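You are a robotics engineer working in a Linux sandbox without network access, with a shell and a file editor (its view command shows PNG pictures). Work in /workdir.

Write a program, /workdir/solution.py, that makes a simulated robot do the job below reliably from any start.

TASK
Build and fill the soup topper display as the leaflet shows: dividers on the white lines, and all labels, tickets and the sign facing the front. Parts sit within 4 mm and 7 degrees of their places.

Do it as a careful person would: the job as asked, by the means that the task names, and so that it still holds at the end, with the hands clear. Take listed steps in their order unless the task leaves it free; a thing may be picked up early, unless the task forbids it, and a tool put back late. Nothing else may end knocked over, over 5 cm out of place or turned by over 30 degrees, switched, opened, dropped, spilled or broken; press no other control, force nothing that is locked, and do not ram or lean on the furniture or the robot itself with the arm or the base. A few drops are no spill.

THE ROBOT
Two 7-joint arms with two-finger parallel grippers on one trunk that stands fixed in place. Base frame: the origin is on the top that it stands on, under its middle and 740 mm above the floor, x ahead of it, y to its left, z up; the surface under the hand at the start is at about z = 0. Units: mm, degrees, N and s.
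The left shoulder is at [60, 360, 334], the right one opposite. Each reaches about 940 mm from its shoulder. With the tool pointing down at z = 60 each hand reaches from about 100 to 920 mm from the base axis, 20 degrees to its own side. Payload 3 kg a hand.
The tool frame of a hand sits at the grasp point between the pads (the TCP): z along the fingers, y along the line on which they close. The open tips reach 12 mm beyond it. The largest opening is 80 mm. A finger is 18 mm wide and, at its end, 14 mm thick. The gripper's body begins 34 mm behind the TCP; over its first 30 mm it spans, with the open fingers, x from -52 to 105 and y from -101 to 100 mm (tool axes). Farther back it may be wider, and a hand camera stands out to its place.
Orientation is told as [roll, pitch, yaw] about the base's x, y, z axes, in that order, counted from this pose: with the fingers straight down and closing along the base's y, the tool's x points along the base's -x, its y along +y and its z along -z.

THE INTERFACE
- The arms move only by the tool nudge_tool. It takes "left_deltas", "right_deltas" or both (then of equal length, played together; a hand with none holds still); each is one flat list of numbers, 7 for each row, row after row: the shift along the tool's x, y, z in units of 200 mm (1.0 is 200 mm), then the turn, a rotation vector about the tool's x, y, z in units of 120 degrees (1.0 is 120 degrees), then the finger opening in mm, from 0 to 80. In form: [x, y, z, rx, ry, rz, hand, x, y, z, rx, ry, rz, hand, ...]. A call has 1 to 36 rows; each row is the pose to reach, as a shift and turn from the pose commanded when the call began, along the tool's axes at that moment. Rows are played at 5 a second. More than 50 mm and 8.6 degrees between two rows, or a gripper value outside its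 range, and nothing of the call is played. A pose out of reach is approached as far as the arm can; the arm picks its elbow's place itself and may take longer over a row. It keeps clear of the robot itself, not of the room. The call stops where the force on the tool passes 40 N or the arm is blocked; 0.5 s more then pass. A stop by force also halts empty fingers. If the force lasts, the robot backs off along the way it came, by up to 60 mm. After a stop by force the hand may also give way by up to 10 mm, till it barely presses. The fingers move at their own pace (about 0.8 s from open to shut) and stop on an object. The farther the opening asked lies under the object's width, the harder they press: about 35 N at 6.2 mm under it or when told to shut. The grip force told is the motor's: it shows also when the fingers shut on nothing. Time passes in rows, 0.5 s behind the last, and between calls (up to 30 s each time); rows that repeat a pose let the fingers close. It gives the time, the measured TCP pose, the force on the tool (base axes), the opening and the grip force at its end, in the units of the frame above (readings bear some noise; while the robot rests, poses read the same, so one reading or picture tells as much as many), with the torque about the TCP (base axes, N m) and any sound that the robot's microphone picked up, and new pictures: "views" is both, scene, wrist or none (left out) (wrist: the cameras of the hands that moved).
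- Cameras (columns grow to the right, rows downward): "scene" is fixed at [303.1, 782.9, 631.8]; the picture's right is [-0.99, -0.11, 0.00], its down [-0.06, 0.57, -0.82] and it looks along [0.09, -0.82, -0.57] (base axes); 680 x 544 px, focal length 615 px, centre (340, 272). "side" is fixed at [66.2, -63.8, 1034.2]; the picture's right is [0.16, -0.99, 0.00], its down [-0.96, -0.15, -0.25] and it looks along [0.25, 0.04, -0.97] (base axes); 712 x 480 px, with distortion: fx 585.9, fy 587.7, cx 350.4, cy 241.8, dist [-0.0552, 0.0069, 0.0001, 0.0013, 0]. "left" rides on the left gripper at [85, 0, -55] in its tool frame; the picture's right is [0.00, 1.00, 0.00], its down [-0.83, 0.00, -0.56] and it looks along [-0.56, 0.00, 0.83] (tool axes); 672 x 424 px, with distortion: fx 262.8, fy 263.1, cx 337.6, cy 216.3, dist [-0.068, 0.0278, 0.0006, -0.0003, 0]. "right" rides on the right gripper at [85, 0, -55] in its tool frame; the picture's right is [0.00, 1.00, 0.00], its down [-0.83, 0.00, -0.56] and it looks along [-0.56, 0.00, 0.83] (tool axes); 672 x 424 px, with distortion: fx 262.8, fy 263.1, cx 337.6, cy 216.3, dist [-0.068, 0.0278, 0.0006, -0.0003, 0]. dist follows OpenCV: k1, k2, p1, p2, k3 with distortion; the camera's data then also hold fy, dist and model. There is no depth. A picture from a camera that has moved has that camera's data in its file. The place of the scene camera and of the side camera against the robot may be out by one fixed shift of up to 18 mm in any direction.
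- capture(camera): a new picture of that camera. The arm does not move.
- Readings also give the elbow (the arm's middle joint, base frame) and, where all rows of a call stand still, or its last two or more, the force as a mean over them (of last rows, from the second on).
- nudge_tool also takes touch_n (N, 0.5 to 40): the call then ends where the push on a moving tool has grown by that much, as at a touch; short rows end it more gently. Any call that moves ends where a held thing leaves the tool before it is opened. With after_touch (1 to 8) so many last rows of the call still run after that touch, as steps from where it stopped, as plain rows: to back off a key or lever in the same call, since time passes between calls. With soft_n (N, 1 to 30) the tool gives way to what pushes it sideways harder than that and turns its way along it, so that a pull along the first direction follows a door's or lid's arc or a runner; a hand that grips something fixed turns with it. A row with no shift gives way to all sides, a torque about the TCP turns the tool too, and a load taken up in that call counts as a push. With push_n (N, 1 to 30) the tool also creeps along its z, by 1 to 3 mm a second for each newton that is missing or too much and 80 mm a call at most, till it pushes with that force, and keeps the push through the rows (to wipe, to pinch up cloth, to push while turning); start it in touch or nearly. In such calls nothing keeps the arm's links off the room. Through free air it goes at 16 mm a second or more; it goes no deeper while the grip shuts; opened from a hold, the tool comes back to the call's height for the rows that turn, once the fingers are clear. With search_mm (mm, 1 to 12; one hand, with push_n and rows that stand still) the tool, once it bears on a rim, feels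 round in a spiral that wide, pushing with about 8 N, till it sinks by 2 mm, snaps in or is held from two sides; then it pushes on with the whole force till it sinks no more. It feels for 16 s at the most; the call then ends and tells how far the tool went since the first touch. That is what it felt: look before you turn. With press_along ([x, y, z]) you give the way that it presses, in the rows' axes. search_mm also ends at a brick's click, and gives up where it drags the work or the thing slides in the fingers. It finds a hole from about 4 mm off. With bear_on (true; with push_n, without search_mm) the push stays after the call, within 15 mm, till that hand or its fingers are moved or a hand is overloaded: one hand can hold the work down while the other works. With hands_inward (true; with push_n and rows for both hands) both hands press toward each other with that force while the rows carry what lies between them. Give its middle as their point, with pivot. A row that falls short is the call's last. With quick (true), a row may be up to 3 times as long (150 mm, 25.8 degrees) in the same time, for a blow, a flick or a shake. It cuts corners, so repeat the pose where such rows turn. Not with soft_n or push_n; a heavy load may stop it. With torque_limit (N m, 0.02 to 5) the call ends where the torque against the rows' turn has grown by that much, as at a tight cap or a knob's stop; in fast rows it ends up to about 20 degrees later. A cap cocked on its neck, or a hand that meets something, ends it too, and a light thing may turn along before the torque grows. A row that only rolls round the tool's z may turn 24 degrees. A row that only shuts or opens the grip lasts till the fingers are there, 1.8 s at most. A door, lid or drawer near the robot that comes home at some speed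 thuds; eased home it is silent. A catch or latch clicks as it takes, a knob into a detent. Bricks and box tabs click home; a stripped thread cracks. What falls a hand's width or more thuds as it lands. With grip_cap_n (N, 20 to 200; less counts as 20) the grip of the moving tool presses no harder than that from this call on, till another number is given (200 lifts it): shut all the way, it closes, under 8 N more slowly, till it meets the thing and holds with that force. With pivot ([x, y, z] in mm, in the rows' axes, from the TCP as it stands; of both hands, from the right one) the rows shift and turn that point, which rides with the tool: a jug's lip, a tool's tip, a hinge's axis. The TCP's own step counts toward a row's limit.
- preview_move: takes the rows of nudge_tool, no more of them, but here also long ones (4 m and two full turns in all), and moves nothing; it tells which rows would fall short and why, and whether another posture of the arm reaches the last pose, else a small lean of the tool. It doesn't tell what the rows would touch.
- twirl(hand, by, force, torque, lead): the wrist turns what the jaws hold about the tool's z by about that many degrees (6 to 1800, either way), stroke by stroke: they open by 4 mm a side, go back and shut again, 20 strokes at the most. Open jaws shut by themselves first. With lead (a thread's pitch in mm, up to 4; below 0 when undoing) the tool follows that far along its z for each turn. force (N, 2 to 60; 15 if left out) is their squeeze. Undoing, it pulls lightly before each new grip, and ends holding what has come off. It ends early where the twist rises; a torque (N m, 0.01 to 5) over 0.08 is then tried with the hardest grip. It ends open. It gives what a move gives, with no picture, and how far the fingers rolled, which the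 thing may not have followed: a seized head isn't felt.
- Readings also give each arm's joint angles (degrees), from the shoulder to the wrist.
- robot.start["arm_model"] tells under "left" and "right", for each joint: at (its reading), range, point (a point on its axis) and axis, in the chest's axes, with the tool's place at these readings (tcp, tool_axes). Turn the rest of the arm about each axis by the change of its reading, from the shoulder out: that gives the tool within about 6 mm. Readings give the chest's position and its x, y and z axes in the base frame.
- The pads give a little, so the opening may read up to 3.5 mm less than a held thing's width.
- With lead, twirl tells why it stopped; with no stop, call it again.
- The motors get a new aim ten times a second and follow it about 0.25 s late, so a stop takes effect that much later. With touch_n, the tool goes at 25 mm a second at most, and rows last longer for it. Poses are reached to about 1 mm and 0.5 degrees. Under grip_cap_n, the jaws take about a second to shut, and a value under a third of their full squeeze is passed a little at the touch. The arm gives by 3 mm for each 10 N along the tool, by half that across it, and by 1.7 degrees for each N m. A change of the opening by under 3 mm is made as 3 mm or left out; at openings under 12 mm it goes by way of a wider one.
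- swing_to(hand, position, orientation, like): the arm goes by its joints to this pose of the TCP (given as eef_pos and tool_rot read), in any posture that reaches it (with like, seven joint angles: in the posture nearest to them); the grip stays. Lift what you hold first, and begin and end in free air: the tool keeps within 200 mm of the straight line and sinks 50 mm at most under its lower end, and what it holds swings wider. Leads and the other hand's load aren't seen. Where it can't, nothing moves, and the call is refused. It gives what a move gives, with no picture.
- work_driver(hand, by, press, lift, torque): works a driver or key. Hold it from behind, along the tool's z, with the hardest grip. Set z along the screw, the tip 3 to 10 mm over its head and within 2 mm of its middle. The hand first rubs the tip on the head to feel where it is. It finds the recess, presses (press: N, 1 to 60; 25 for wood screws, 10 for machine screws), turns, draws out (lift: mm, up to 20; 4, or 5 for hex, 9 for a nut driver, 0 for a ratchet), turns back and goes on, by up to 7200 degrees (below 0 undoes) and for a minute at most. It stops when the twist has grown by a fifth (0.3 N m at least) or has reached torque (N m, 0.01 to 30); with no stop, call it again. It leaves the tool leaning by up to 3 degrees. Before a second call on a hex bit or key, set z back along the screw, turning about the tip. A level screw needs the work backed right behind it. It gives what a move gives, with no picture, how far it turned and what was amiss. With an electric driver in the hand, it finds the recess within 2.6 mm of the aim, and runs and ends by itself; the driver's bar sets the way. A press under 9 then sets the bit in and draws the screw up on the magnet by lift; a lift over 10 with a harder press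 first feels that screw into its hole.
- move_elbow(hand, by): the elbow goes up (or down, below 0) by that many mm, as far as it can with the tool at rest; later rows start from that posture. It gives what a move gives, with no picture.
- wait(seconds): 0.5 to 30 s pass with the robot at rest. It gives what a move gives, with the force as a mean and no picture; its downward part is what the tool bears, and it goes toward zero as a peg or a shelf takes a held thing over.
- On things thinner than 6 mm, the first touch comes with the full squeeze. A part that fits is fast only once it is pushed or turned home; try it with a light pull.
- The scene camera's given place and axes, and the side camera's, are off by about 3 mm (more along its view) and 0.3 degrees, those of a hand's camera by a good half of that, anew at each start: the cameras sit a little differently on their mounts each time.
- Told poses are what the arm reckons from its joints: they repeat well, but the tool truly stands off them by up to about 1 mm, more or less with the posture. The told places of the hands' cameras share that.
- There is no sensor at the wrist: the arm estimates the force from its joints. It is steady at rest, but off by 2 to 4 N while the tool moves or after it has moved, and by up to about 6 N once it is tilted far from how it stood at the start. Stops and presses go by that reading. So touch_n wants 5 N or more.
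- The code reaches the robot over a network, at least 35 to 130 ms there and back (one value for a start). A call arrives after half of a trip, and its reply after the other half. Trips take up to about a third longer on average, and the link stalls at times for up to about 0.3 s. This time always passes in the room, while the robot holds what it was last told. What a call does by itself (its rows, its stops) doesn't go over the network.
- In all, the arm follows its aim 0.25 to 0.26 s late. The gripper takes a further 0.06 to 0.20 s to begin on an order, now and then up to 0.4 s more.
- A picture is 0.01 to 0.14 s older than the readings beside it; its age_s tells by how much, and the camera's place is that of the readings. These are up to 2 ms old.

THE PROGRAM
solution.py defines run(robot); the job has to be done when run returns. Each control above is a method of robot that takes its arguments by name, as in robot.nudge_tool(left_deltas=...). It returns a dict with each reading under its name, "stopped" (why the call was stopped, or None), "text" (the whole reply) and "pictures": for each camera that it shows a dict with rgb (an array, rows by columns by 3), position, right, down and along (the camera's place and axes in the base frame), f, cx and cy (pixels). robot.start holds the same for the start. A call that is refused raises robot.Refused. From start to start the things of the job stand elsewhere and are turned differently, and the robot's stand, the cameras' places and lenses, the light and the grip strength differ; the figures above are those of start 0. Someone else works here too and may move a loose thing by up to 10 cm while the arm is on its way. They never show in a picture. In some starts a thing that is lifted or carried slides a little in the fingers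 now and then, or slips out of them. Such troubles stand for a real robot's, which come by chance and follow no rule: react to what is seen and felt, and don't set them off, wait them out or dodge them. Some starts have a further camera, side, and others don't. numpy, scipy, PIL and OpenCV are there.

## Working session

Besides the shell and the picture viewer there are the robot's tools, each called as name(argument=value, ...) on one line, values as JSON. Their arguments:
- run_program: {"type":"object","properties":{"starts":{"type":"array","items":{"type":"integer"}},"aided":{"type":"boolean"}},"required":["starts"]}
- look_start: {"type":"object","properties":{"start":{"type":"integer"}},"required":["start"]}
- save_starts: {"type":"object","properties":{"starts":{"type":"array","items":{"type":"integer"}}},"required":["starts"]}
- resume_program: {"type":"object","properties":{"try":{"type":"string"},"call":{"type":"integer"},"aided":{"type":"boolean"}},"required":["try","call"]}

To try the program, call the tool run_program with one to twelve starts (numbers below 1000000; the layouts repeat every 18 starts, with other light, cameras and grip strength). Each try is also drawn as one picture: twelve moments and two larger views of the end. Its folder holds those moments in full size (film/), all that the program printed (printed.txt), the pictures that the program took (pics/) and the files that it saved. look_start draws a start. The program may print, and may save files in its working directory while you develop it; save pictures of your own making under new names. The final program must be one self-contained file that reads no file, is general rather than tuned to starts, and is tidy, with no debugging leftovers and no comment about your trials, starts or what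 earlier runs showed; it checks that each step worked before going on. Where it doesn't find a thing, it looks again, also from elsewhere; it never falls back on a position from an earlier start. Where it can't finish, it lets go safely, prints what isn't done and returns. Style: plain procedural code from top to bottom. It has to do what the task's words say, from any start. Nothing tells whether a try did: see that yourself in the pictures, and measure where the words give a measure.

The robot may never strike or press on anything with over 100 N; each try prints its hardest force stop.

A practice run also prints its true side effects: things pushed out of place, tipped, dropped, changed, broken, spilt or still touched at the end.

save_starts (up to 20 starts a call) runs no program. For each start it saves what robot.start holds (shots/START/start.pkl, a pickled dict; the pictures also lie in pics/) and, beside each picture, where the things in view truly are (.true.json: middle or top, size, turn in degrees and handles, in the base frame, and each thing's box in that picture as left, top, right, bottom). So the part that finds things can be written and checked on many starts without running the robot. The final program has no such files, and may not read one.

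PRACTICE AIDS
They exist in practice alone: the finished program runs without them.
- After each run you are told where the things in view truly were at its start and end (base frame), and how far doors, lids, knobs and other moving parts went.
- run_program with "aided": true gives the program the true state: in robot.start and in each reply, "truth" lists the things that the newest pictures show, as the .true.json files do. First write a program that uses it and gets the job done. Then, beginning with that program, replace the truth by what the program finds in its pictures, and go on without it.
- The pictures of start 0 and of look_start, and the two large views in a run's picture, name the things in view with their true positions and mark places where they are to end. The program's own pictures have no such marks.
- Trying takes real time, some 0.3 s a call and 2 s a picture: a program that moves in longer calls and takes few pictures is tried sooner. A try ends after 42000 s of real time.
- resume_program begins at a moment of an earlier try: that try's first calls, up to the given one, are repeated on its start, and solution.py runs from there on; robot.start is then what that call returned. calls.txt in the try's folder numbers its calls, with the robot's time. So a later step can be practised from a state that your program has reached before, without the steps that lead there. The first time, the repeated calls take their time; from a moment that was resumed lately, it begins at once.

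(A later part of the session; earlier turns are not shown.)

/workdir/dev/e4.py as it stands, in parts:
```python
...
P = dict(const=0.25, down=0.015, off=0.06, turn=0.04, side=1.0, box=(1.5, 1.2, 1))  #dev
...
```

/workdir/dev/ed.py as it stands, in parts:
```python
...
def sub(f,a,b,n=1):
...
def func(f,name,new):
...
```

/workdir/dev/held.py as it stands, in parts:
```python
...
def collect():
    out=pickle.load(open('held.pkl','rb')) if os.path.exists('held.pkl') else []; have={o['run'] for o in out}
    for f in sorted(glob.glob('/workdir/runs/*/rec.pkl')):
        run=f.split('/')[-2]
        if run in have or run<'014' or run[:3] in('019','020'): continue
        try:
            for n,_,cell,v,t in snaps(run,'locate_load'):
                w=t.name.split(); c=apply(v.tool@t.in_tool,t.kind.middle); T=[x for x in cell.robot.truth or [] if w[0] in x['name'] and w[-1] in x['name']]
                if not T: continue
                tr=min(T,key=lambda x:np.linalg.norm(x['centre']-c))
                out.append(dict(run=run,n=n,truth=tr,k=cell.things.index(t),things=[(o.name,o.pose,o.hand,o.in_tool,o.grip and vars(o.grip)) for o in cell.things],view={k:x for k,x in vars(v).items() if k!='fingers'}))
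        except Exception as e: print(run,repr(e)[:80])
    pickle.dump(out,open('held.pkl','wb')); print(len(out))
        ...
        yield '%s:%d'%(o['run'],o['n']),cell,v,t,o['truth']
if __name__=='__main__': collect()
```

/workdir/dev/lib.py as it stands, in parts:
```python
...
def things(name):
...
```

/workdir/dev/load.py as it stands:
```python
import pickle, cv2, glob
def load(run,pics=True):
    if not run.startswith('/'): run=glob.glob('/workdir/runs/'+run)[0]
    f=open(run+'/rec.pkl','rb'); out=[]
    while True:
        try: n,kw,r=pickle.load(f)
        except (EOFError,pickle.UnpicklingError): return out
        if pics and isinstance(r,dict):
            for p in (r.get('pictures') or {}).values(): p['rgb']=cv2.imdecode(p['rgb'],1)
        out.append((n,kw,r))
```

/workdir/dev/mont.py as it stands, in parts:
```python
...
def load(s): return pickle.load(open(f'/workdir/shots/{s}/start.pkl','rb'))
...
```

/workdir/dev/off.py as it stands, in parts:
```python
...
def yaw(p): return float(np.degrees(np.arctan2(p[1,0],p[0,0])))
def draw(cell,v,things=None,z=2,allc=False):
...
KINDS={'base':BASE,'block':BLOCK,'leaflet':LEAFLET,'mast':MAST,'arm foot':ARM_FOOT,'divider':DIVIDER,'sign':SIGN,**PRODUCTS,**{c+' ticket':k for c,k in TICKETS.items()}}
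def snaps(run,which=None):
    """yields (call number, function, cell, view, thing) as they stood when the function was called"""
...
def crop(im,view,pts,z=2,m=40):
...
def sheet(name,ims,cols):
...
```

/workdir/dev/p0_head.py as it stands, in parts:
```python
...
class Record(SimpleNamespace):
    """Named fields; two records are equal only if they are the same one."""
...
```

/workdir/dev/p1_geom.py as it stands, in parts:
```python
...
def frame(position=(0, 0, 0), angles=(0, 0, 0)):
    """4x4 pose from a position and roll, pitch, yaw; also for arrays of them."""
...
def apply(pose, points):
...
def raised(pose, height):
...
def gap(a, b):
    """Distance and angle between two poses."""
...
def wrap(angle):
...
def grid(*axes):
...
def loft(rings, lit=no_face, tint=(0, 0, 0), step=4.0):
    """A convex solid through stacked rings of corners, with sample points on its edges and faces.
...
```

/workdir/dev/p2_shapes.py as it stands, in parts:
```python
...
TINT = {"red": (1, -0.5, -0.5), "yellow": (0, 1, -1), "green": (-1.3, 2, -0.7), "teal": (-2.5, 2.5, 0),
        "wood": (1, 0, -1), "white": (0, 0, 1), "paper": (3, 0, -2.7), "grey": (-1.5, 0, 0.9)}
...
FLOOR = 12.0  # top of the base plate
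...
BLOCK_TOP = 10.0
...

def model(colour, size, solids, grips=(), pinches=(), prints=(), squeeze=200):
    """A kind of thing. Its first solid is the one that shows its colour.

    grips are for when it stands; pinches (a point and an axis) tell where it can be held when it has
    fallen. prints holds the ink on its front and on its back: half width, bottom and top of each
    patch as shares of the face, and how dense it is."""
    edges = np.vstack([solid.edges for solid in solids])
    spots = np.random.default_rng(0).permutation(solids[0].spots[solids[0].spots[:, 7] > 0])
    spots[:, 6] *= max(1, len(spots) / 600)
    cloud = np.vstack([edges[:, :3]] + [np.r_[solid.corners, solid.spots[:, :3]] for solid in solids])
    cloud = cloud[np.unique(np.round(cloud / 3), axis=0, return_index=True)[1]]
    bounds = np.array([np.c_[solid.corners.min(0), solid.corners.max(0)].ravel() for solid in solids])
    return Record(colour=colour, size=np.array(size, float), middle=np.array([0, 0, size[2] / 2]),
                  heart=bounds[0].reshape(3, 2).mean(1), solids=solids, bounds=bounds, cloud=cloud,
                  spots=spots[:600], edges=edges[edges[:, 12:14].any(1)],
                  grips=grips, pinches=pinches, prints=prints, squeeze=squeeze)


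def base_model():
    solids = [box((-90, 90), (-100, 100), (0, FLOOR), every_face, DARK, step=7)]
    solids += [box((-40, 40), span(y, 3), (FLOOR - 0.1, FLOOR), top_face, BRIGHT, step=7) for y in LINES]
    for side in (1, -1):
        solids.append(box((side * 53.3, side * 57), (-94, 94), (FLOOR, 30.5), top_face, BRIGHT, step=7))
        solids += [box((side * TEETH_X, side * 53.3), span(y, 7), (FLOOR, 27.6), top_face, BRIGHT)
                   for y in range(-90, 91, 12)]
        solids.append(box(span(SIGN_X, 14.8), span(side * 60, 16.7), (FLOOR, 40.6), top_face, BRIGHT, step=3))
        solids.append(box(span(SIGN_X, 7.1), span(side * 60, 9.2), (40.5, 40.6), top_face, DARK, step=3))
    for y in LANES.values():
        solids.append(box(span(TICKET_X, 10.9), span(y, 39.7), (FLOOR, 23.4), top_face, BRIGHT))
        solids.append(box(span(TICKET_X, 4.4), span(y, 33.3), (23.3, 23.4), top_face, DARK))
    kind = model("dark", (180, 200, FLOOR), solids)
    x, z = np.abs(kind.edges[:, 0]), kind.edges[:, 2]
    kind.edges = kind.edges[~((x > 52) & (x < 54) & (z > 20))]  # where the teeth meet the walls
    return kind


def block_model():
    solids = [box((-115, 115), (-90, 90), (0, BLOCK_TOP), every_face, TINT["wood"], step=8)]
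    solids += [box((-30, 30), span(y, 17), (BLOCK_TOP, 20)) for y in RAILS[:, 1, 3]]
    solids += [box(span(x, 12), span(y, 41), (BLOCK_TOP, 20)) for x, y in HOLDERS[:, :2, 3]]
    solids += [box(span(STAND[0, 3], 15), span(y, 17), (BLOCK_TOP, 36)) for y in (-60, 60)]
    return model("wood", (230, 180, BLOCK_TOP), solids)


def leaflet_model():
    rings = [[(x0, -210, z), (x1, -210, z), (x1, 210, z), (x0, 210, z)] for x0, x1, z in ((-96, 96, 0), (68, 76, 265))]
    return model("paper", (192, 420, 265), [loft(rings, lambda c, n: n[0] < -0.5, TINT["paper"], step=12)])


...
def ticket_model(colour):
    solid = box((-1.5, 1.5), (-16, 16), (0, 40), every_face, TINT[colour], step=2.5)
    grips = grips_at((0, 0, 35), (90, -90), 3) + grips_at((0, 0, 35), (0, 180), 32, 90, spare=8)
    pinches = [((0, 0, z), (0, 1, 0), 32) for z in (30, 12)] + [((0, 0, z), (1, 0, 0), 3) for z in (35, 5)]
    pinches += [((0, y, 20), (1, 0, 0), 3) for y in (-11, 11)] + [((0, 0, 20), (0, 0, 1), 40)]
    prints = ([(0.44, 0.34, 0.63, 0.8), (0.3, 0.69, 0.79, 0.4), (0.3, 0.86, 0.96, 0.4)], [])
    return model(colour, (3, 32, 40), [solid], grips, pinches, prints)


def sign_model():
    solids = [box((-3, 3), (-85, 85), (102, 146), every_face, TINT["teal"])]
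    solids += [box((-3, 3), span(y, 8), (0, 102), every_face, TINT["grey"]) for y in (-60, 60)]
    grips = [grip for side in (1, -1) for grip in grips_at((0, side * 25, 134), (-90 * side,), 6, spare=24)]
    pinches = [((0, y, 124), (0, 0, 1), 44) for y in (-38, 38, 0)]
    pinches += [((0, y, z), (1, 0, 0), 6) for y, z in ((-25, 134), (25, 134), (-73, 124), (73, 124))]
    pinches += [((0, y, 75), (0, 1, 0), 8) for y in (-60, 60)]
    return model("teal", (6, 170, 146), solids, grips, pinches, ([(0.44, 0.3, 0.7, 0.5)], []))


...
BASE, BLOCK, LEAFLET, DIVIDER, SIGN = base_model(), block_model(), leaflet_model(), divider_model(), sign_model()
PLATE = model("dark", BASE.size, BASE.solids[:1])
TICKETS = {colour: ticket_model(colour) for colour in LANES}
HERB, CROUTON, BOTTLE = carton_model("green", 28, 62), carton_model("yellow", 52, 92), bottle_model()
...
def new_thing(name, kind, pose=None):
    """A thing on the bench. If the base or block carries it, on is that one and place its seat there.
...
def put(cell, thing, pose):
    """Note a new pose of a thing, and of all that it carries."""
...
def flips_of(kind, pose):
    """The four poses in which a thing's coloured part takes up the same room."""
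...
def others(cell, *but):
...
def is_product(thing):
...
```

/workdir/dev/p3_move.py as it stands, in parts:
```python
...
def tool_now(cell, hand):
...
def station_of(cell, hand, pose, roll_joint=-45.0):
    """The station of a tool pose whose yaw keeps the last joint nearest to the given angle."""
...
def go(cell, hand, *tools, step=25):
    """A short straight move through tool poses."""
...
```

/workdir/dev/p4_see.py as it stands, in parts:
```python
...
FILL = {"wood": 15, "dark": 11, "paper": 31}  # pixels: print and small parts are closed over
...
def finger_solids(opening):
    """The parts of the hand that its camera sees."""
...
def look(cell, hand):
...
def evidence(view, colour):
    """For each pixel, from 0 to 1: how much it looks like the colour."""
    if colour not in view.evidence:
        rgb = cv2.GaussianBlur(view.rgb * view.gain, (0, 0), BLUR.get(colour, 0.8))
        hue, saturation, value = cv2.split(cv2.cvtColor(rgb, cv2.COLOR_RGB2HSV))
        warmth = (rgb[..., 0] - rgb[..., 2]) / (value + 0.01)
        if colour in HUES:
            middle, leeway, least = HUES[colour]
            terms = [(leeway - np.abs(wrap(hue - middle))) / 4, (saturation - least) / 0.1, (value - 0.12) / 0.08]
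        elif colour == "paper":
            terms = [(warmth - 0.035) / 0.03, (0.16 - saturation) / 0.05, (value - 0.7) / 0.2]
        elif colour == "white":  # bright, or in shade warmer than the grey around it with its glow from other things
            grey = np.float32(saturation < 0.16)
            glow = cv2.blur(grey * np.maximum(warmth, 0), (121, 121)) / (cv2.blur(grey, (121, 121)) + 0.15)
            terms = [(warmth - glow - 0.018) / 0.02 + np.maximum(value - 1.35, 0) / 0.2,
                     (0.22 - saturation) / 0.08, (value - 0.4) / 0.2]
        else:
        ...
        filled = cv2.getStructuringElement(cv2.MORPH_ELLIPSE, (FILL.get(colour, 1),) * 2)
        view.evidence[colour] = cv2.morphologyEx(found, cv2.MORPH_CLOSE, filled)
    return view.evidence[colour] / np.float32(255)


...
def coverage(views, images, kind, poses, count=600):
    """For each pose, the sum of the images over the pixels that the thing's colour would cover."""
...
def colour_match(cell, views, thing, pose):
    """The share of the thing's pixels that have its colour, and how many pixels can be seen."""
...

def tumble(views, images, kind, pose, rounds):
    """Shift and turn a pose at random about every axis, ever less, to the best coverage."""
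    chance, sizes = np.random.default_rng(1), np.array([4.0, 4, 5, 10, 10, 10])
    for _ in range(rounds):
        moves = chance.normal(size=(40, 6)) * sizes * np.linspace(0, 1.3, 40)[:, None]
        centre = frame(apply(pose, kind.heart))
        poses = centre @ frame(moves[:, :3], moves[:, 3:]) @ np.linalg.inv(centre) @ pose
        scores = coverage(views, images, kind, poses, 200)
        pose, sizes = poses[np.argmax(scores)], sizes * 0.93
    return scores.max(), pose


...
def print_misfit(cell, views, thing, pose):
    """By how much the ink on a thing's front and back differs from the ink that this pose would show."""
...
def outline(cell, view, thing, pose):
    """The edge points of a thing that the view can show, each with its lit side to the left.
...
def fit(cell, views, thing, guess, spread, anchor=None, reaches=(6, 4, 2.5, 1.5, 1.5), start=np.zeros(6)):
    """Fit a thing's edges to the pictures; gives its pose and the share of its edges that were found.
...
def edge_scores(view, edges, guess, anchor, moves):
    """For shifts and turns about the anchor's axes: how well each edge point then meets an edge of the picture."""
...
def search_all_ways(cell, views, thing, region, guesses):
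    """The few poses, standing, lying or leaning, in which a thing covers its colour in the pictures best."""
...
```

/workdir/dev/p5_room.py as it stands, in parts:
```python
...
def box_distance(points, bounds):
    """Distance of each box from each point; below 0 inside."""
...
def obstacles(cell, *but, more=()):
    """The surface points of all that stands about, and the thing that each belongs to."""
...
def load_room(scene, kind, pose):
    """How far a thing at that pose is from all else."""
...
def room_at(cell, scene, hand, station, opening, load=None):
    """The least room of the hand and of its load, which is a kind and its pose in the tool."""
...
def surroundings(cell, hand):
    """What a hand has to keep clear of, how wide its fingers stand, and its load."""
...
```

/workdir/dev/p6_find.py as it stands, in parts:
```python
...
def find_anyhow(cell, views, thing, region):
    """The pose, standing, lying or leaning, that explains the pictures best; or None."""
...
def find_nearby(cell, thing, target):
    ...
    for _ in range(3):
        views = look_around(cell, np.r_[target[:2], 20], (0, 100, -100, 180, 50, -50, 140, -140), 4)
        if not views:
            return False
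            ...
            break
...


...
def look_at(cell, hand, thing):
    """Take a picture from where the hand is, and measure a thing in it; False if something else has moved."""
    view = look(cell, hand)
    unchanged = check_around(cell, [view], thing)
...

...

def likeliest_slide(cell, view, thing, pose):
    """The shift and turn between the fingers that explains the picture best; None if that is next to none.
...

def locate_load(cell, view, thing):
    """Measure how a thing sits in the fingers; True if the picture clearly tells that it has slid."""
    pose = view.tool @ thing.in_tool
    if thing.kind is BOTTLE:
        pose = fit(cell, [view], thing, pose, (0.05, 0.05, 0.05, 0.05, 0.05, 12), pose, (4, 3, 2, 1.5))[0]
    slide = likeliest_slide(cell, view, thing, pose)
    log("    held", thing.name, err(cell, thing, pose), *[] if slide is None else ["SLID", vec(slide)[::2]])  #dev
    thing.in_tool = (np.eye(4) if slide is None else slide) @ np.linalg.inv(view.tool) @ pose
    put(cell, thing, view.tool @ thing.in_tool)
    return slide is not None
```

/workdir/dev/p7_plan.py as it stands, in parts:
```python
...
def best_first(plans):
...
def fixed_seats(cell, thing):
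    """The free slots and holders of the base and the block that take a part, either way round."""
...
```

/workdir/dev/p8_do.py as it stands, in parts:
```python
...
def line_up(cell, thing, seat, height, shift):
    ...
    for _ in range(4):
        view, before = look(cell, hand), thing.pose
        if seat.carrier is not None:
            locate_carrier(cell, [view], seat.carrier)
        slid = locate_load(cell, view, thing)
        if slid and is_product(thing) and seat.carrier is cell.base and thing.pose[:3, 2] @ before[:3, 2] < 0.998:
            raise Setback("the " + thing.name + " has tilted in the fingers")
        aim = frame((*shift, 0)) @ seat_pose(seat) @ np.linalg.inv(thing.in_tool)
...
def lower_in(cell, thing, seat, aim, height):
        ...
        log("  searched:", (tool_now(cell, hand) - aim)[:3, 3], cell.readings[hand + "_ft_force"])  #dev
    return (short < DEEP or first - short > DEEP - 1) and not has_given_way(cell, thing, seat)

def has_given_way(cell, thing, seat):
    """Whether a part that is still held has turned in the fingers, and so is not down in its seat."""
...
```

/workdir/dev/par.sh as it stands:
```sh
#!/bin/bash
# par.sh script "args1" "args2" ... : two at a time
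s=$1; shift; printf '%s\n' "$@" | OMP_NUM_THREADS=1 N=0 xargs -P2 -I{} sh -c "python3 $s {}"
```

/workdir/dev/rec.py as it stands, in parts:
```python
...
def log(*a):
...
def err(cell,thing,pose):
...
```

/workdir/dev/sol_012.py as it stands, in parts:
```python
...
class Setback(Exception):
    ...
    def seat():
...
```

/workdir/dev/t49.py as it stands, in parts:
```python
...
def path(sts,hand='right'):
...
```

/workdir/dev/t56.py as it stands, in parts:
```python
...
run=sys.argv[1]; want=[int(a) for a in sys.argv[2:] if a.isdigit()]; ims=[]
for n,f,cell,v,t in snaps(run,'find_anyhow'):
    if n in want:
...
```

View /workdir/view/a.png

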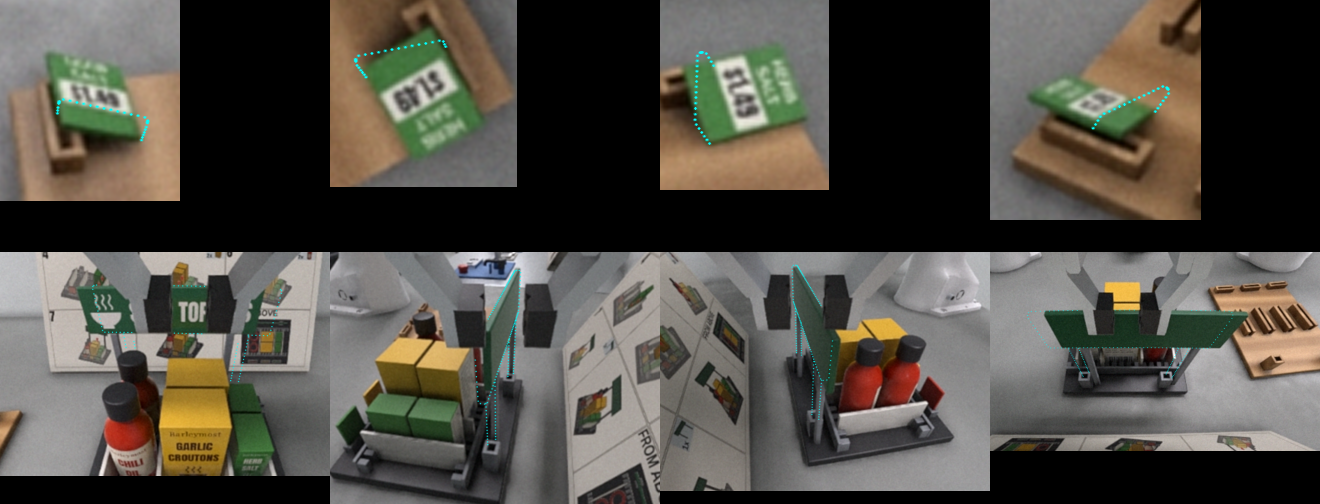

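```bash
cd /workdir/dev && cat > lost.py <<'E'
# data set of searches for lost things: python3 lost.py -> lost/*.pkl ; cases()
from off import *
import pickle,glob,os
os.makedirs('/workdir/dev/lost',exist_ok=True)
def collect():
    for f in sorted(glob.glob('/workdir/runs/*/rec.pkl')):
        run=f.split('/')[-2]; dst='/workdir/dev/lost/'+run+'.pkl'
        if os.path.exists(dst) or run<'014': continue
        out=[]
        try:
            for n,_,cell,v,t in snaps(run,'find_anyhow'):
                w=t.name.split(); T=[x for x in cell.robot.truth or [] if w[0] in x['name'] and w[-1] in x['name']]
                known=[apply(o.pose,o.kind.middle) for o in others(cell,t) if o.name==t.name]
                T=[x for x in T if all(np.linalg.norm(k-x['centre'])>12 for k in known)]
                reg=cell.args[0][0]; T=[x for x in T if reg[0][0]<x['centre'][0]<reg[0][1] and reg[1][0]<x['centre'][1]<reg[1][1]]
                if not T: continue
                mid=np.mean(reg,1); tr=min(T,key=lambda x:np.linalg.norm(x['centre'][:2]-mid))
                if any(o['name']==t.name and np.linalg.norm(np.subtract(o['truth']['centre'],tr['centre']))<3 and np.linalg.norm(np.mean(o['region'],1)-mid)<50 for o in out): continue
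                ix=lambda a:None if a is None else [o is a for o in cell.things].index(True)
                out.append(dict(run=run,n=n,name=t.name,truth=tr,region=reg,k=ix(t),bench=cell.bench_middle,things=[(o.name,o.pose,ix(o.on),o.place,o.last_pose) for o in cell.things],
                    views=[{**{k:x for k,x in vars(w).items() if k!='fingers'},'rgb':cv2.imencode('.png',w.rgb)[1]} for w in cell.views]))
        except Exception as e: print(run,repr(e)[:80])
        pickle.dump(out,open(dst,'wb'))
        if out: print(run,len(out),end='; ')
def cases(pick=lambda o:True):
    for f in sorted(glob.glob('/workdir/dev/lost/*.pkl')):
      for o in pickle.load(open(f,'rb')):
        o['tag']='%s:%d'%(o['run'].replace('_start','_'),o['n'])
        if not pick(o): continue
        cell=Record(things=[new_thing(t[0],KINDS[t[0]],t[1]) for t in o['things']],robot=Record(truth=[o['truth']]),bench_middle=o['bench']); cell.base,cell.block,cell.leaflet=cell.things[:3]
        for th,t in zip(cell.things,o['things']): th.on,th.place,th.last_pose=None if t[2] is None else cell.things[t[2]],t[3],t[4]
        V=[Record(**v) for v in o['views']]
        for v in V: v.fingers=finger_solids(v.opening); v.rgb=cv2.imdecode(v.rgb,-1); v.evidence={}
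        yield o['tag'],cell,V,cell.things[o['k']],o['region'],o['truth']
if __name__=='__main__': collect()
E
time python3 lost.py
cat > t57.py <<'E'
from lost import *
import off,collections
A=sys.argv[1:]; tags=[a for a in A if ':' in a]; kinds=[a for a in A if a.isalpha() and a not in('v','d')]; half=[int(a) for a in A if a.isdigit()]
for a in A:
    if '=' in a: k,x=a.split('='); off.P[k]=eval(x)
S=collections.defaultdict(lambda:[0,0]); ims=[]; T=0; bad=[]
for tag,cell,V,t,reg,tr in cases(lambda o:(not tags or o['tag'] in tags) and (not kinds or o['name'].split()[-1] in kinds) and (not half or o['n']%2==half[0])):
    off.VERB='v' in A; t0=time.time(); p=find_anyhow(cell,V,t,reg); T+=time.time()-t0; off.VERB=False; kind=t.name.split()[-1]; ok=False
    if p is not None:
        e=apply(p,t.kind.middle)-tr['centre']; tilt=np.degrees(np.arccos(np.clip(p[2,2],-1,1))); dt=abs(tilt-tr['tilt'])
        if kind=='divider': dt=min(dt,abs(180-tilt-tr['tilt']))
        ok=np.linalg.norm(e)<4.5 and dt<8 and (tr['tilt']>10 or kind=='divider' or abs(wrap(yaw(p)-tr['yaw']-90))<20)
    S[kind][0]+=ok; S[kind][1]+=1
    if not ok: bad.append('%s %s %s'%(tag,t.name[:9],'none' if p is None else '%s %d/%d y%d'%(np.int32(np.round(e)),tilt,tr['tilt'],wrap(yaw(p)-tr['yaw']-90))))
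    if 'd' in A and (tags or not ok):
        t.pose=p if p is not None else frame((0,0,-900)); r=max(t.kind.size)*.6; z=2 if r>40 else 3
        for w in (V+V)[:4]:
            im=crop(draw(cell,w,[t],z),w,tr['centre']+grid((-r,r),(-r,r),(-r*.7,r*.7)),z,20)
            if not im.size: im=np.zeros((9,9,3),np.uint8)
            s=min(1,200/im.shape[0],260/im.shape[1]); ims.append(cv2.resize(im,None,fx=s,fy=s,interpolation=cv2.INTER_AREA))
print(A,' '.join('%s %d/%d'%(k,*x) for k,x in sorted(S.items())),'%ds'%T); print('; '.join(bad))
if ims: sheet('a',ims[:24],4)
E
./par.sh t57.py 0 1
```

```text
016_start10 3; 016_start13 1; 016_start3 4; 016_start6 6; 017_start10 7; 017_start3 2; 018_start10 1; 018_start14 4; 018_start3 7; 023_start29 11; 023_start30 1; ['0'] bottle 2/2 carton 4/4 divider 11/11 sign 0/1 ticket 1/2 85s
023_29:270 green tic [ 3 -9 -9] 21/90 y-22; 023_29:960 sign [  0 -13   0] 0/0 y0
['1'] bottle 2/3 carton 2/2 divider 16/16 sign 0/2 ticket 3/4 103s
016_3:211 chili bot [-1  1  0] 0/0 y82; 023_29:247 green tic [-2  0 -6] 65/90 y140; 023_29:1251 sign none; 023_29:1305 sign none
real	0m24.871s
user	0m24.084s
sys	0m0.944s
```

```bash
cd /workdir/dev && cat exp_drop.py mk.py; ls ../runs/*/rec.pkl | sed 's#../runs/##; s#/rec.pkl##' | tr '\n' ' '; df -h /workdir | tail -1; sed -n 250,365p p7_plan.py
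```

```text
# experiment: lets go of things in mid-air on purpose, to practise the recovery
P_DROP=0.5; SEED=1
_grasp=grasp; _new_cell=new_cell; _st={}
def grasp(cell,hand,thing,grip,pose):
    ok=_grasp(cell,hand,thing,grip,pose)
    g=_st['rng']; _st['fuse']=g.uniform(15,420) if ok and not hasattr(thing,'dropped') and g.random()<P_DROP else np.inf
    return ok
class _Dropper:
    def __init__(s,r,cell): s._r=r; s._c=cell
    def __getattr__(s,n): return getattr(s._r,n)
    def nudge_tool(s,**kw):
        h='left' if 'left_deltas' in kw else 'right'; t=held_by(s._c,h)
        if t is not None and len(kw)==1 and _st['fuse']<np.inf:
            rows=np.reshape(kw[h+'_deltas'],(-1,7)).copy(); d=np.cumsum(np.linalg.norm(np.diff(np.r_[np.zeros((1,3)),rows[:,:3]*200],axis=0),axis=1))
            if d[-1]>_st['fuse']:
                k=int(np.argmax(d>_st['fuse'])); rows[k:,6]=min(80,t.grip.width+14); rows=rows[:k+3]; kw={h+'_deltas':rows.ravel().tolist()}; t.dropped=1; _st['fuse']=np.inf
            else: _st['fuse']-=d[-1]
        return s._r.nudge_tool(**kw)
def new_cell(robot):
    cell=_new_cell(robot); cell.robot=_Dropper(robot,cell); _st['fuse']=np.inf
    _st['rng']=np.random.default_rng([SEED,int(robot.start['pictures']['left']['rgb'].sum())]); return cell
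import glob,sys
src='\n\n'.join(open(f).read() for f in sorted(glob.glob('/workdir/dev/p[0-9]_*.py')))+'\n\n'+open(sys.argv[1]).read()+'\n\n'+open('/workdir/dev/rec.py').read()
open('/workdir/solution.py','w').write(src); compile(src,'solution.py','exec')
007_start14 007_start15 007_start17 007_start2 007_start4 007_start5 008_start0 008_start7 009_start0 009_start12 009_start7 010_start0 010_start7 010_start9 011_start8 012_start0 012_start12 012_start7 012_start8 012_start9 014_start7 015_start9 016_start10 016_start13 016_start3 016_start6 017_start10 017_start3 018_start10 018_start14 018_start3 019_start14 019_start15 019_start17 019_start3 020_start10 020_start14 020_start15 020_start17 020_start3 020_start4 021_start14 021_start15 021_start3 022_start19 022_start22 022_start23 022_start24 023_start26 023_start27 023_start28 023_start29 023_start30 023_start31 /dev/vda        252G  4.3G   77G   6% /
    elif thing.kind is SIGN:
        on_base, on_block = [frame((SIGN_X, 0, FLOOR))], [STAND]
    elif is_product(thing):
        return []
    else:
        on_base, on_block = frame([(TICKET_X, y, FLOOR) for y in LANES.values()]), HOLDERS
    seats = [new_seat(carrier, place @ FLIPS[turned], 20 * turned * (thing.kind is not DIVIDER))
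             for carrier, places in ((cell.base, on_base), (cell.block, on_block)) for place in places for turned in (0, 1)]
    scene = obstacles(cell, thing, cell.base, cell.block)
    return [seat for seat in seats if load_room(scene, thing.kind, seat_pose(seat)) > 1]


def resting_places(cell, thing, avoid=()):
    """Where a thing can stand and wait, other than where it stands now and away from the stations to avoid.

    No part waits on the base before its step has come."""
    if is_product(thing):
        return free_spots(cell, thing, avoid=avoid)
    stands = thing.hand is None and is_upright(thing.pose)
    divided = all(one.on is cell.base for one in cell.things if one.kind is DIVIDER)
    due = thing.kind is DIVIDER or divided and thing.kind is not SIGN
    seats = [seat for seat in fixed_seats(cell, thing)
             if (due or seat.carrier is cell.block) and not (stands and gap(seat_pose(seat), thing.pose)[0] < 15)]
    for seat in seats:
        seat.cost += 40 * (seat.carrier is cell.base and thing.kind is not DIVIDER)
        seat.cost += sum(max(0, 170 - np.linalg.norm(seat_pose(seat)[:2, 3] - station[:2])) for station in avoid)
    return seats


def stepping_stones(cell, thing, seats):
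    """The resting places from which a thing could go on to one of the seats."""
    found, pose = [], thing.pose
    for seat in resting_places(cell, thing):
        thing.pose = seat_pose(seat)
        for plan in best_first(direct_plans(cell, [thing], seats))[:12]:
            lay_out(cell, plan)
            if can_be_cleared(cell, plan):
                found.append(new_seat(seat.carrier, seat.place, seat.cost + plan.cost))
                break
    thing.pose = pose
    return found


def drag_shifts(cell, scene, thing):
    """Shifts of a fallen thing along the bench to where the fingers have more room for it, the best first."""
    kind, found = thing.kind, []
    cloud, heart = apply(thing.pose, kind.cloud), apply(thing.pose, kind.heart)
    flat, lowest = frame((*heart[:2], 0)) @ resting(kind, straightened(thing.pose, 0)), cloud[:, 2].min()
    pinches = [(flat @ grip.pose, grip.width + grip.spare) for grip in holds(Record(kind=kind, pose=flat))]
    pinches = [(tool, opening) for tool, opening in pinches if tool[2, 2] < -0.99][:8]
    higher = cKDTree(scene.points[scene.points[:, 2] > lowest + 2, :2])
    for bearing, length in grid(np.arange(24) * np.pi / 12, (25, 45, 80, 120, 160, 200)[:6 if lowest < 5 else 2]):
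        shift = length * np.array([np.cos(bearing), np.sin(bearing), 0])
        bumps = sum(higher.query((cloud + shift * k / length)[:, :2])[0].min() < 3 for k in np.arange(length, 10, -15))
        rooms = [max(min(hand_room(cell, scene, hand, frame(shift) @ tool, opening)[:-1].min(),
                         10 - strain(cell, hand, frame(shift) @ tool) / 3) for hand in SIDE) for tool, opening in pinches]
        gain = 2 * np.clip([*rooms, 0], -15, 8).mean() + 25 * (max(rooms, default=0) > 2)
        again = any(np.linalg.norm((heart + shift - place)[:2]) < 40 for place in thing.drawn_from)
        found.append(Record(shift=shift, cost=length / 25 + 8 * bumps + 30 * again - gain))
    return [one.shift for one in best_first(found)]


def drags(cell, thing):
    """Hands and stations to draw a fallen thing by its top to a better place, the best first."""
    scene, cloud, heart = obstacles(cell, thing), apply(thing.pose, thing.kind.cloud), apply(thing.pose, thing.kind.heart)
    longest = np.ptp(thing.kind.solids[0].corners, axis=0)
    ahead, starts = thing.pose[:3, np.argmax(longest)] * longest.max() * 0.35, []
    for spot, pitch, turn in grid((0, 1, -1), (0, 20, -20, 35), range(0, 360, 30)):
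        point = heart + spot * ahead
        point[2] = cloud[np.linalg.norm((cloud - point)[:, :2], axis=1) < 14, 2].max() + abs(pitch) / 6
        tool = frame(point, (0, pitch, turn)) @ DOWN @ frame((0, 0, -12))
        if hand_room(cell, scene, "left", tool, 0).min() > -1:
            starts += [Record(hand=hand, tool=tool, ahead=spot * ahead, cost=strain(cell, hand, tool) + 20 * abs(spot))
                       for hand in SIDE]
    for shift in drag_shifts(cell, scene, thing)[:60] if starts else ():
        ways = [start for start in best_first(starts) if start.ahead @ shift > -1]
        for start in ways[::len(ways) // 25 + 1]:
            tools = [frame(by) @ start.tool for by in ((0, 0, 30), (0, 0, 0), shift, shift + (0, 0, 60))]
            if strain(cell, start.hand, tools[2]) < 90 and hand_room(cell, scene, start.hand, tools[2], 0).min() > -1:
                stations = [station_of(cell, start.hand, tool) for tool in tools]
                if room_along(cell, scene, start.hand, stations, 0).min() > -1:
                    yield start.hand, stations


def ticket_room(cell, block):
    """The least room to the arms' feet for a hand that takes a ticket by its faces, with the block at that pose."""
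    hold = frame((0, 0, 35), (0, 0, 90)) @ DOWN
    return min((foot_room(cell, block @ thing.place @ hold) for thing in others(cell)
                if thing.on is cell.block and thing.kind in TICKETS.values()), default=np.inf)


def block_places(cell):
    """Poses to which the block can be slid to give more room at its tickets, the best first."""
    block, found = cell.block, []
    scene = obstacles(cell, block, *[thing for thing in cell.things if thing.on is block])
    for move_by in grid(range(0, 141, 10), range(-60, 61, 15), (0, 12, -12)):
        poses = [frame((*move_by[:2] * share, 0)) @ block.pose @ frame(angles=(0, 0, move_by[2] * share))
                 for share in (0.5, 1)]
        room = ticket_room(cell, poses[1])
        if room > ticket_room(cell, block.pose) + 10 and all(load_room(scene, BLOCK, raised(pose, 9)) > 8 for pose in poses):
            cost = np.linalg.norm(move_by * (1, 1, 2)) + 5 * max(0, FOOT_GUARD + 15 - room)
            found.append(Record(pose=poses[1], cost=cost))
    return [one.pose for one in best_first(found)]


def slides(cell, goal):
    """Hands, grips on an empty rail and stations to slide the block to a pose, the best first."""
    block = cell.block
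    scene, rest = obstacles(cell), obstacles(cell, block, *[thing for thing in cell.things if thing.on is block])
    for one in best_first(Record(hand=hand, grip=grip, cost=grip.cost + 15 * (hand != cell.working) + sum(
            strain(cell, hand, pose @ grip.pose) for pose in (block.pose, goal))) for grip in RAIL_GRIPS for hand in SIDE):
        come, leave = [way_in(cell, one.hand, level(pose) @ one.grip.pose, 0)[:3] for pose in (block.pose, goal)]
        opening = one.grip.width + one.grip.spare
        if min(room_along(cell, scene, one.hand, come, opening).min(),
               room_along(cell, rest, one.hand, [come[2], *leave[::-1]], opening).min()) > 0:
            yield one.hand, one.grip, come + leave[::-1]
```

```bash
cd /workdir/dev && grep -n "evidence(\|FILL" p*.py | grep -v posture | cut -c1-150; cat ed.py
```

```text
p4_see.py:4:FILL = {"wood": 15, "dark": 11, "paper": 31}  # pixels: print and small parts are closed over
p4_see.py:60:def evidence(view, colour):
p4_see.py:80:        filled = cv2.getStructuringElement(cv2.MORPH_ELLIPSE, (FILL.get(colour, 1),) * 2)
p4_see.py:124:    return [(2 * evidence(view, thing.kind.colour) - 1) * open_area(cell, view, thing, place) for view in views]
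p4_see.py:135:        found, seen = found + sizes @ sample(evidence(view, thing.kind.colour), pixels)[0], seen + sizes.sum()
p4_see.py:185:        found = found + sample(evidence(view, thing.kind.colour) * area, pixels)
import glob,re
def _p(f):
    g=glob.glob('/workdir/dev/'+f+'_*.py'); return g[0] if g else '/workdir/dev/'+f
def sub(f,a,b,n=1):
    f=_p(f); s=open(f).read(); assert s.count(a)>=1,(f,a); assert n==0 or s.count(a)==n,(f,a,s.count(a)); open(f,'w').write(s.replace(a,b))
def func(f,name,new):
    f=_p(f); s=open(f).read(); a=s.index('def '+name+'(')
    body=s[a:]; k=re.search(r'\n\n\n(?=\S)',body); end=a+k.start() if k else len(s.rstrip('\n'))
    open(f,'w').write(s[:a]+new.strip('\n')+s[end:])
```

```bash
cd /workdir/dev && mkdir -p old/v023 && cp p[0-9]_*.py old/v023/ && cat > e7.py <<'E'
from ed import *
sub('p4','FILL = {"wood": 15, "dark": 11, "paper": 31}  # pixels: print and small parts are closed over\n','')
sub('p4','''def evidence(view, colour):
    """For each pixel, from 0 to 1: how much it looks like the colour."""
    if colour not in view.evidence:
''','''def evidence(view, kind):
    """For each pixel, from 0 to 1: how much it looks like the colour of that kind of thing."""
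    colour = kind.colour
    if (colour, kind.fill) not in view.evidence:
''')
sub('p4','(FILL.get(colour, 1),) * 2)','(kind.fill, kind.fill))')
sub('p4','''view.evidence[colour] = cv2''','''view.evidence[colour, kind.fill] = cv2''')
sub('p4','''return view.evidence[colour] /''','''return view.evidence[colour, kind.fill] /''')
sub('p4','evidence(view, thing.kind.colour)','evidence(view, thing.kind)',3)
sub('p2','squeeze=200):','squeeze=200, fill=1):')
sub('p2','''patch as shares of the face, and how dense it is."""''','''patch as shares of the face, and how dense it is. Gaps in its colour of up to fill pixels are closed."""''')
sub('p2','squeeze=squeeze)','squeeze=squeeze, fill=fill)')
sub('p2','kind = model("dark", (180, 200, FLOOR), solids)','kind = model("dark", (180, 200, FLOOR), solids, fill=11)')
sub('p2','(230, 180, BLOCK_TOP), solids)','(230, 180, BLOCK_TOP), solids, fill=15)')
sub('p2','''    return model("paper", (192, 420, 265), [loft(rings, lambda c, n: n[0] < -0.5, TINT["paper"], step=12)])''',
'''    solid = loft(rings, lambda centre, normal: normal[0] < -0.5, TINT["paper"], step=12)
    return model("paper", (192, 420, 265), [solid], fill=31)''')
sub('p2','BASE.solids[:1])','BASE.solids[:1], fill=BASE.fill)')
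sub('p2','[solid], grips, pinches, prints)','[solid], grips, pinches, prints, fill=17)')
sub('p2','([(0.44, 0.3, 0.7, 0.5)], []))','([(0.44, 0.3, 0.7, 0.5)], []), fill=13)')
func('p4','tumble','''def tumble(views, images, kind, pose, rounds):
    """Shift and turn a pose at random about some of its axes, ever less, to the best coverage."""
    chance, sizes = np.random.default_rng(1), np.array([6.0, 6, 6, 12, 12, 12])
    for _ in range(rounds):
        moves = chance.normal(size=(48, 6)) * sizes * (chance.random((48, 6)) < 0.4) * np.linspace(0, 1.5, 48)[:, None]
        poses = pose @ frame(kind.heart) @ frame(moves[:, :3], moves[:, 3:]) @ frame(-kind.heart)
        scores = coverage(views, images, kind, poses, 200)
        pose, sizes = poses[np.argmax(scores)], sizes * 0.95
    return scores.max(), pose
''')
func('p6','find_anyhow','''def sunk(cell, thing, pose):
    """How deep a thing at that pose would be in the bench or in other things."""
    cloud = apply(pose, thing.kind.cloud)
    depths = [box_distance(apply(np.linalg.inv(other.pose), cloud), other.kind.bounds).min()
              for other in others(cell, thing, cell.leaflet) if other.kind.colour]
    return max(0, -cloud[:, 2].min(), -min(depths, default=0))


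def find_anyhow(cell, views, thing, region):
    """The pose, standing, lying or leaning, that explains the pictures best; or None."""
    kind, heart, scene, found = thing.kind, frame(thing.kind.heart), obstacles(cell, thing), []
    guesses = [pose for pose in map(seat_pose, fixed_seats(cell, thing))
               if colour_match(cell, views, thing, pose)[0] > 0.4]
    for rough in search_all_ways(cell, views, thing, region, guesses):
        guesses += flips_of(kind, rough)
    for guess in guesses:
        pose, support = fit(cell, views, thing, guess, (6, 6, 6, 8, 8, 8), guess @ heart, (8, 5, 3, 2, 1.5, 1.5))
        match, seen = colour_match(cell, views, thing, pose)
        score = support + match * min(1, seen / 300) - 4 * print_misfit(cell, views, thing, pose) + 0.03 * pose[2, 2]
        score -= 0.08 * max(0, sunk(cell, thing, pose) - 3) + 0.03 * max(0, load_room(scene, kind, pose) - 5)
        log("    might be", apply(pose, kind.middle), "up", pose[2, :3], "support %.2f match %.2f %d print %.3f sunk %d score %.2f" % (support, match, seen, print_misfit(cell, views, thing, pose), sunk(cell, thing, pose), score), err(cell, thing, pose))  #dev
        if score > 0.9 and support > 0.35:
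            found.append(Record(pose=pose, cost=-score - 0.3 * np.log(match * seen + 1)))
    return best_first(found)[0].pose if found else None
''')
sub('p6','np.r_[target[:2], 20]','np.r_[target[:2], thing.kind.size.max() / 3]')
func('p6','likeliest_slide','''def likeliest_slide(cell, views, thing):
    """The shift and turn of a held thing between the fingers that explains the pictures best; None if next to none.

    The edges that run from finger to finger tell most, and a slide is most likely straight down."""
    moves = grid(np.arange(-8, 9), [0], np.arange(-10, 19), [0], np.arange(-14, 15), [0])
    still, up = (np.abs(moves) <= 1).all(1), views[0].tool[2, :3]
    down = np.maximum(-moves[:, :3] @ up, 0)
    aside = np.linalg.norm(moves[:, :3] + np.outer(down, up), axis=1)
    scores = -(0.22 + 0.012 * down + 0.12 * aside + 0.03 * np.abs(moves[:, 4])) * ~still
    for view in views:
        edges = outline(cell, view, thing, view.tool @ thing.in_tool)
        ends = np.abs(edges[:, 3:6] @ thing.in_tool[1, :3]) > 0.7
        if ends.any():
            places = apply(thing.in_tool, edges[ends, :3])[:, ::2]
            weights = np.full(len(edges), 1.5 / max(1, np.sum(~ends)))
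            weights[ends] = 1 / (cdist(places, places) < 3).sum(1)
            scores += edge_scores(view, edges, view.tool @ thing.in_tool, view.tool, moves) @ weights / len(views)
    best = np.argmax(scores)
    log("    held", thing.name, len(views), err(cell, thing, view.tool @ thing.in_tool), *[] if still[best] else ["SLID", moves[best, ::2]])  #dev
    return None if still[best] else frame(moves[best, :3], moves[best, 3:])
''')
func('p6','locate_load','''def locate_load(cell, view, thing):
    """Measure how a thing sits in the fingers; gives by how many degrees it has tilted in them.

    If it seems to have slid, a second picture shows it against another background."""
    if thing.kind is BOTTLE:
        pose = view.tool @ thing.in_tool
        pose = fit(cell, [view], thing, pose, (0.05, 0.05, 0.05, 0.05, 0.05, 12), pose, (4, 3, 2, 1.5))[0]
        thing.in_tool = np.linalg.inv(view.tool) @ pose
    hand, slide = thing.hand, likeliest_slide(cell, [view], thing)
    here = tool_now(cell, hand)
    for aside in (18, -18) if slide is not None else ():
        there = raised(here @ frame((0, aside, 0)), 10)
        scene, opening, load = surroundings(cell, hand)
        if room_at(cell, scene, hand, station_of(cell, hand, there), opening, load) > 5:
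            go(cell, hand, there, step=10)
            slide = likeliest_slide(cell, [view, look(cell, hand)], thing)
            go(cell, hand, here, step=10)
            break
    slide = np.eye(4) if slide is None else slide
    thing.in_tool = slide @ thing.in_tool
    put(cell, thing, tool_now(cell, hand) @ thing.in_tool)
    return gap(slide, np.eye(4))[1]
''')
sub('p8','view, before = look(cell, hand), thing.pose','view = look(cell, hand)')
sub('p8','''        slid = locate_load(cell, view, thing)
        if slid and is_product(thing) and seat.carrier is cell.base and thing.pose[:3, 2] @ before[:3, 2] < 0.998:
''','''        if locate_load(cell, view, thing) > 3.5 and is_product(thing) and seat.carrier is cell.base:
''')
func('p8','has_given_way','''def has_given_way(cell, thing):
    """Whether a part that is still held has turned in the fingers, and so is not down in its seat."""
    slide = likeliest_slide(cell, [look(cell, thing.hand)], thing)
    return slide is not None and gap(slide, np.eye(4))[1] > 4.5
''')
sub('p8','has_given_way(cell, thing, seat)','has_given_way(cell, thing)')
E
python3 e7.py && ./par.sh t57.py 0 1
```

```text
['0'] bottle 2/2 carton 4/4 divider 11/11 sign 1/1 ticket 2/2 97s

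['1'] bottle 2/3 carton 2/2 divider 16/16 sign 0/2 ticket 4/4 114s
016_3:211 chili bot [-1  1  0] 0/0 y83; 023_29:1251 sign none; 023_29:1305 sign none
```

```bash
cd /workdir/dev && python3 t57.py d 016_3:211 023_29:1251 023_29:1305 023_29:270
```

```text
['d', '016_3:211', '023_29:1251', '023_29:1305', '023_29:270'] bottle 0/1 sign 0/2 ticket 1/1 16s
016_3:211 chili bot [-1  1  0] 0/0 y83; 023_29:1251 sign none; 023_29:1305 sign none
```

View /workdir/view/a.png

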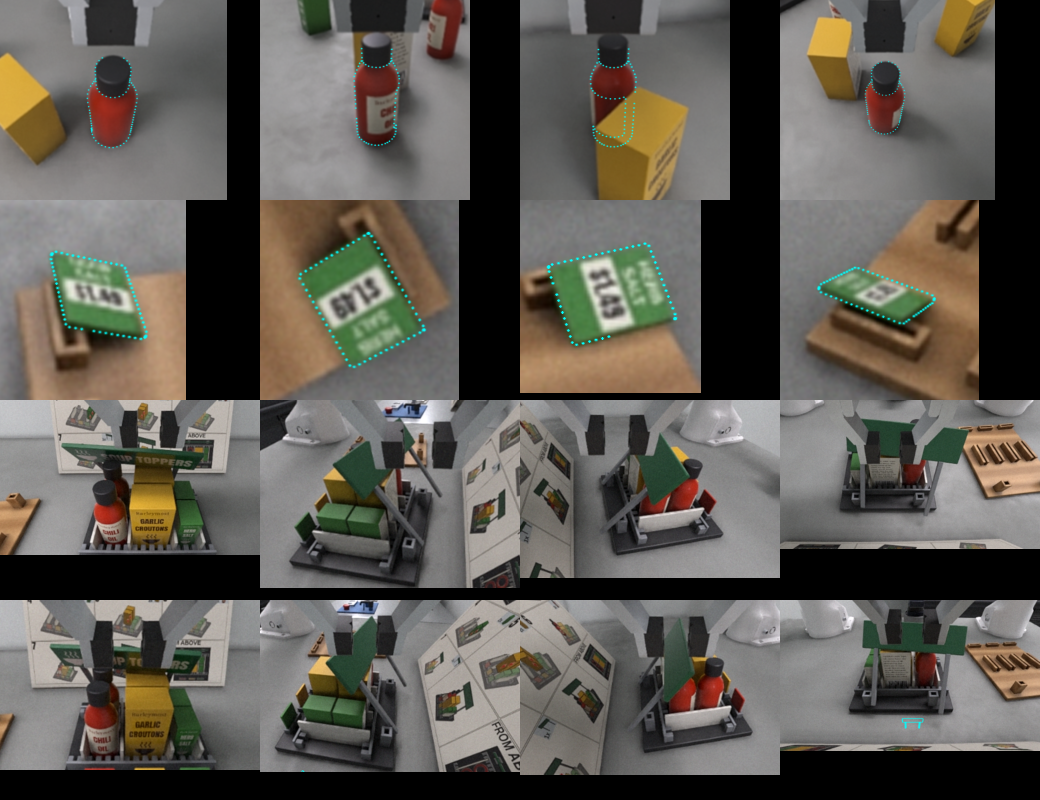

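```bash
cd /workdir/dev && python3 t57.py v 023_29:1251 023_29:1305 | grep might | sort -k16,16nr -t' ' | awk '{$1="";$2="";print}' | sed 's/, /,/g' | awk '{for(i=1;i<=NF;i++) if($i=="score") print $(i+1), $0}' | sort -nr | head -8 | cut -c1-150
```

```text
1.05   [356.6,-18.1,156.6] up [0.8,0.0,-0.5] support 0.23 match 0.90 12613 print 0.006 sunk 0 score 1.05 ERR [-68.4,6.9,72.6] 5.7 tilt 122.6/36
0.99   [442.2,-30.7,102.2] up [0.8,-0.0,0.5] support 0.20 match 0.90 12505 print 0.008 sunk 0 score 0.99 ERR [17.2,-5.7,18.2] 1.1 tilt 57.5/36
0.83   [356.6,-17.8,156.4] up [-0.8,-0.0,-0.5] support 0.24 match 0.90 12689 print 0.062 sunk 0 score 0.83 ERR [-68.4,7.2,72.4] -174.6 tilt 122.4/36
0.79   [442.2,-30.7,102.2] up [-0.8,0.0,0.5] support 0.21 match 0.90 12505 print 0.060 sunk 0 score 0.79 ERR [17.2,-5.7,18.2] -178.9 tilt 57.5/36
0.37   [351.0,-7.9,149.8] up [0.8,-0.1,-0.6] support 0.17 match 0.73 12896 print 0.009 sunk 8 score 0.37 ERR [-74.0,17.1,65.8] -16.9 tilt 128.8/36
0.25   [428.4,-16.5,83.9] up [0.7,0.2,0.6] support 0.17 match 0.77 11666 print 0.011 sunk 11 score 0.25 ERR [3.4,8.5,-0.1] -18.5 tilt 49.9/36
0.12   [351.0,-7.8,149.7] up [-0.8,0.1,-0.6] support 0.17 match 0.73 12914 print 0.064 sunk 9 score 0.12 ERR [-74.0,17.2,65.7] 162.9 tilt 129.0/36
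0.03   [428.3,-16.5,83.7] up [-0.7,-0.2,0.6] support 0.18 match 0.77 11698 print 0.067 sunk 11 score 0.03 ERR [3.3,8.5,-0.3] 161.6 tilt 49.7/36
```

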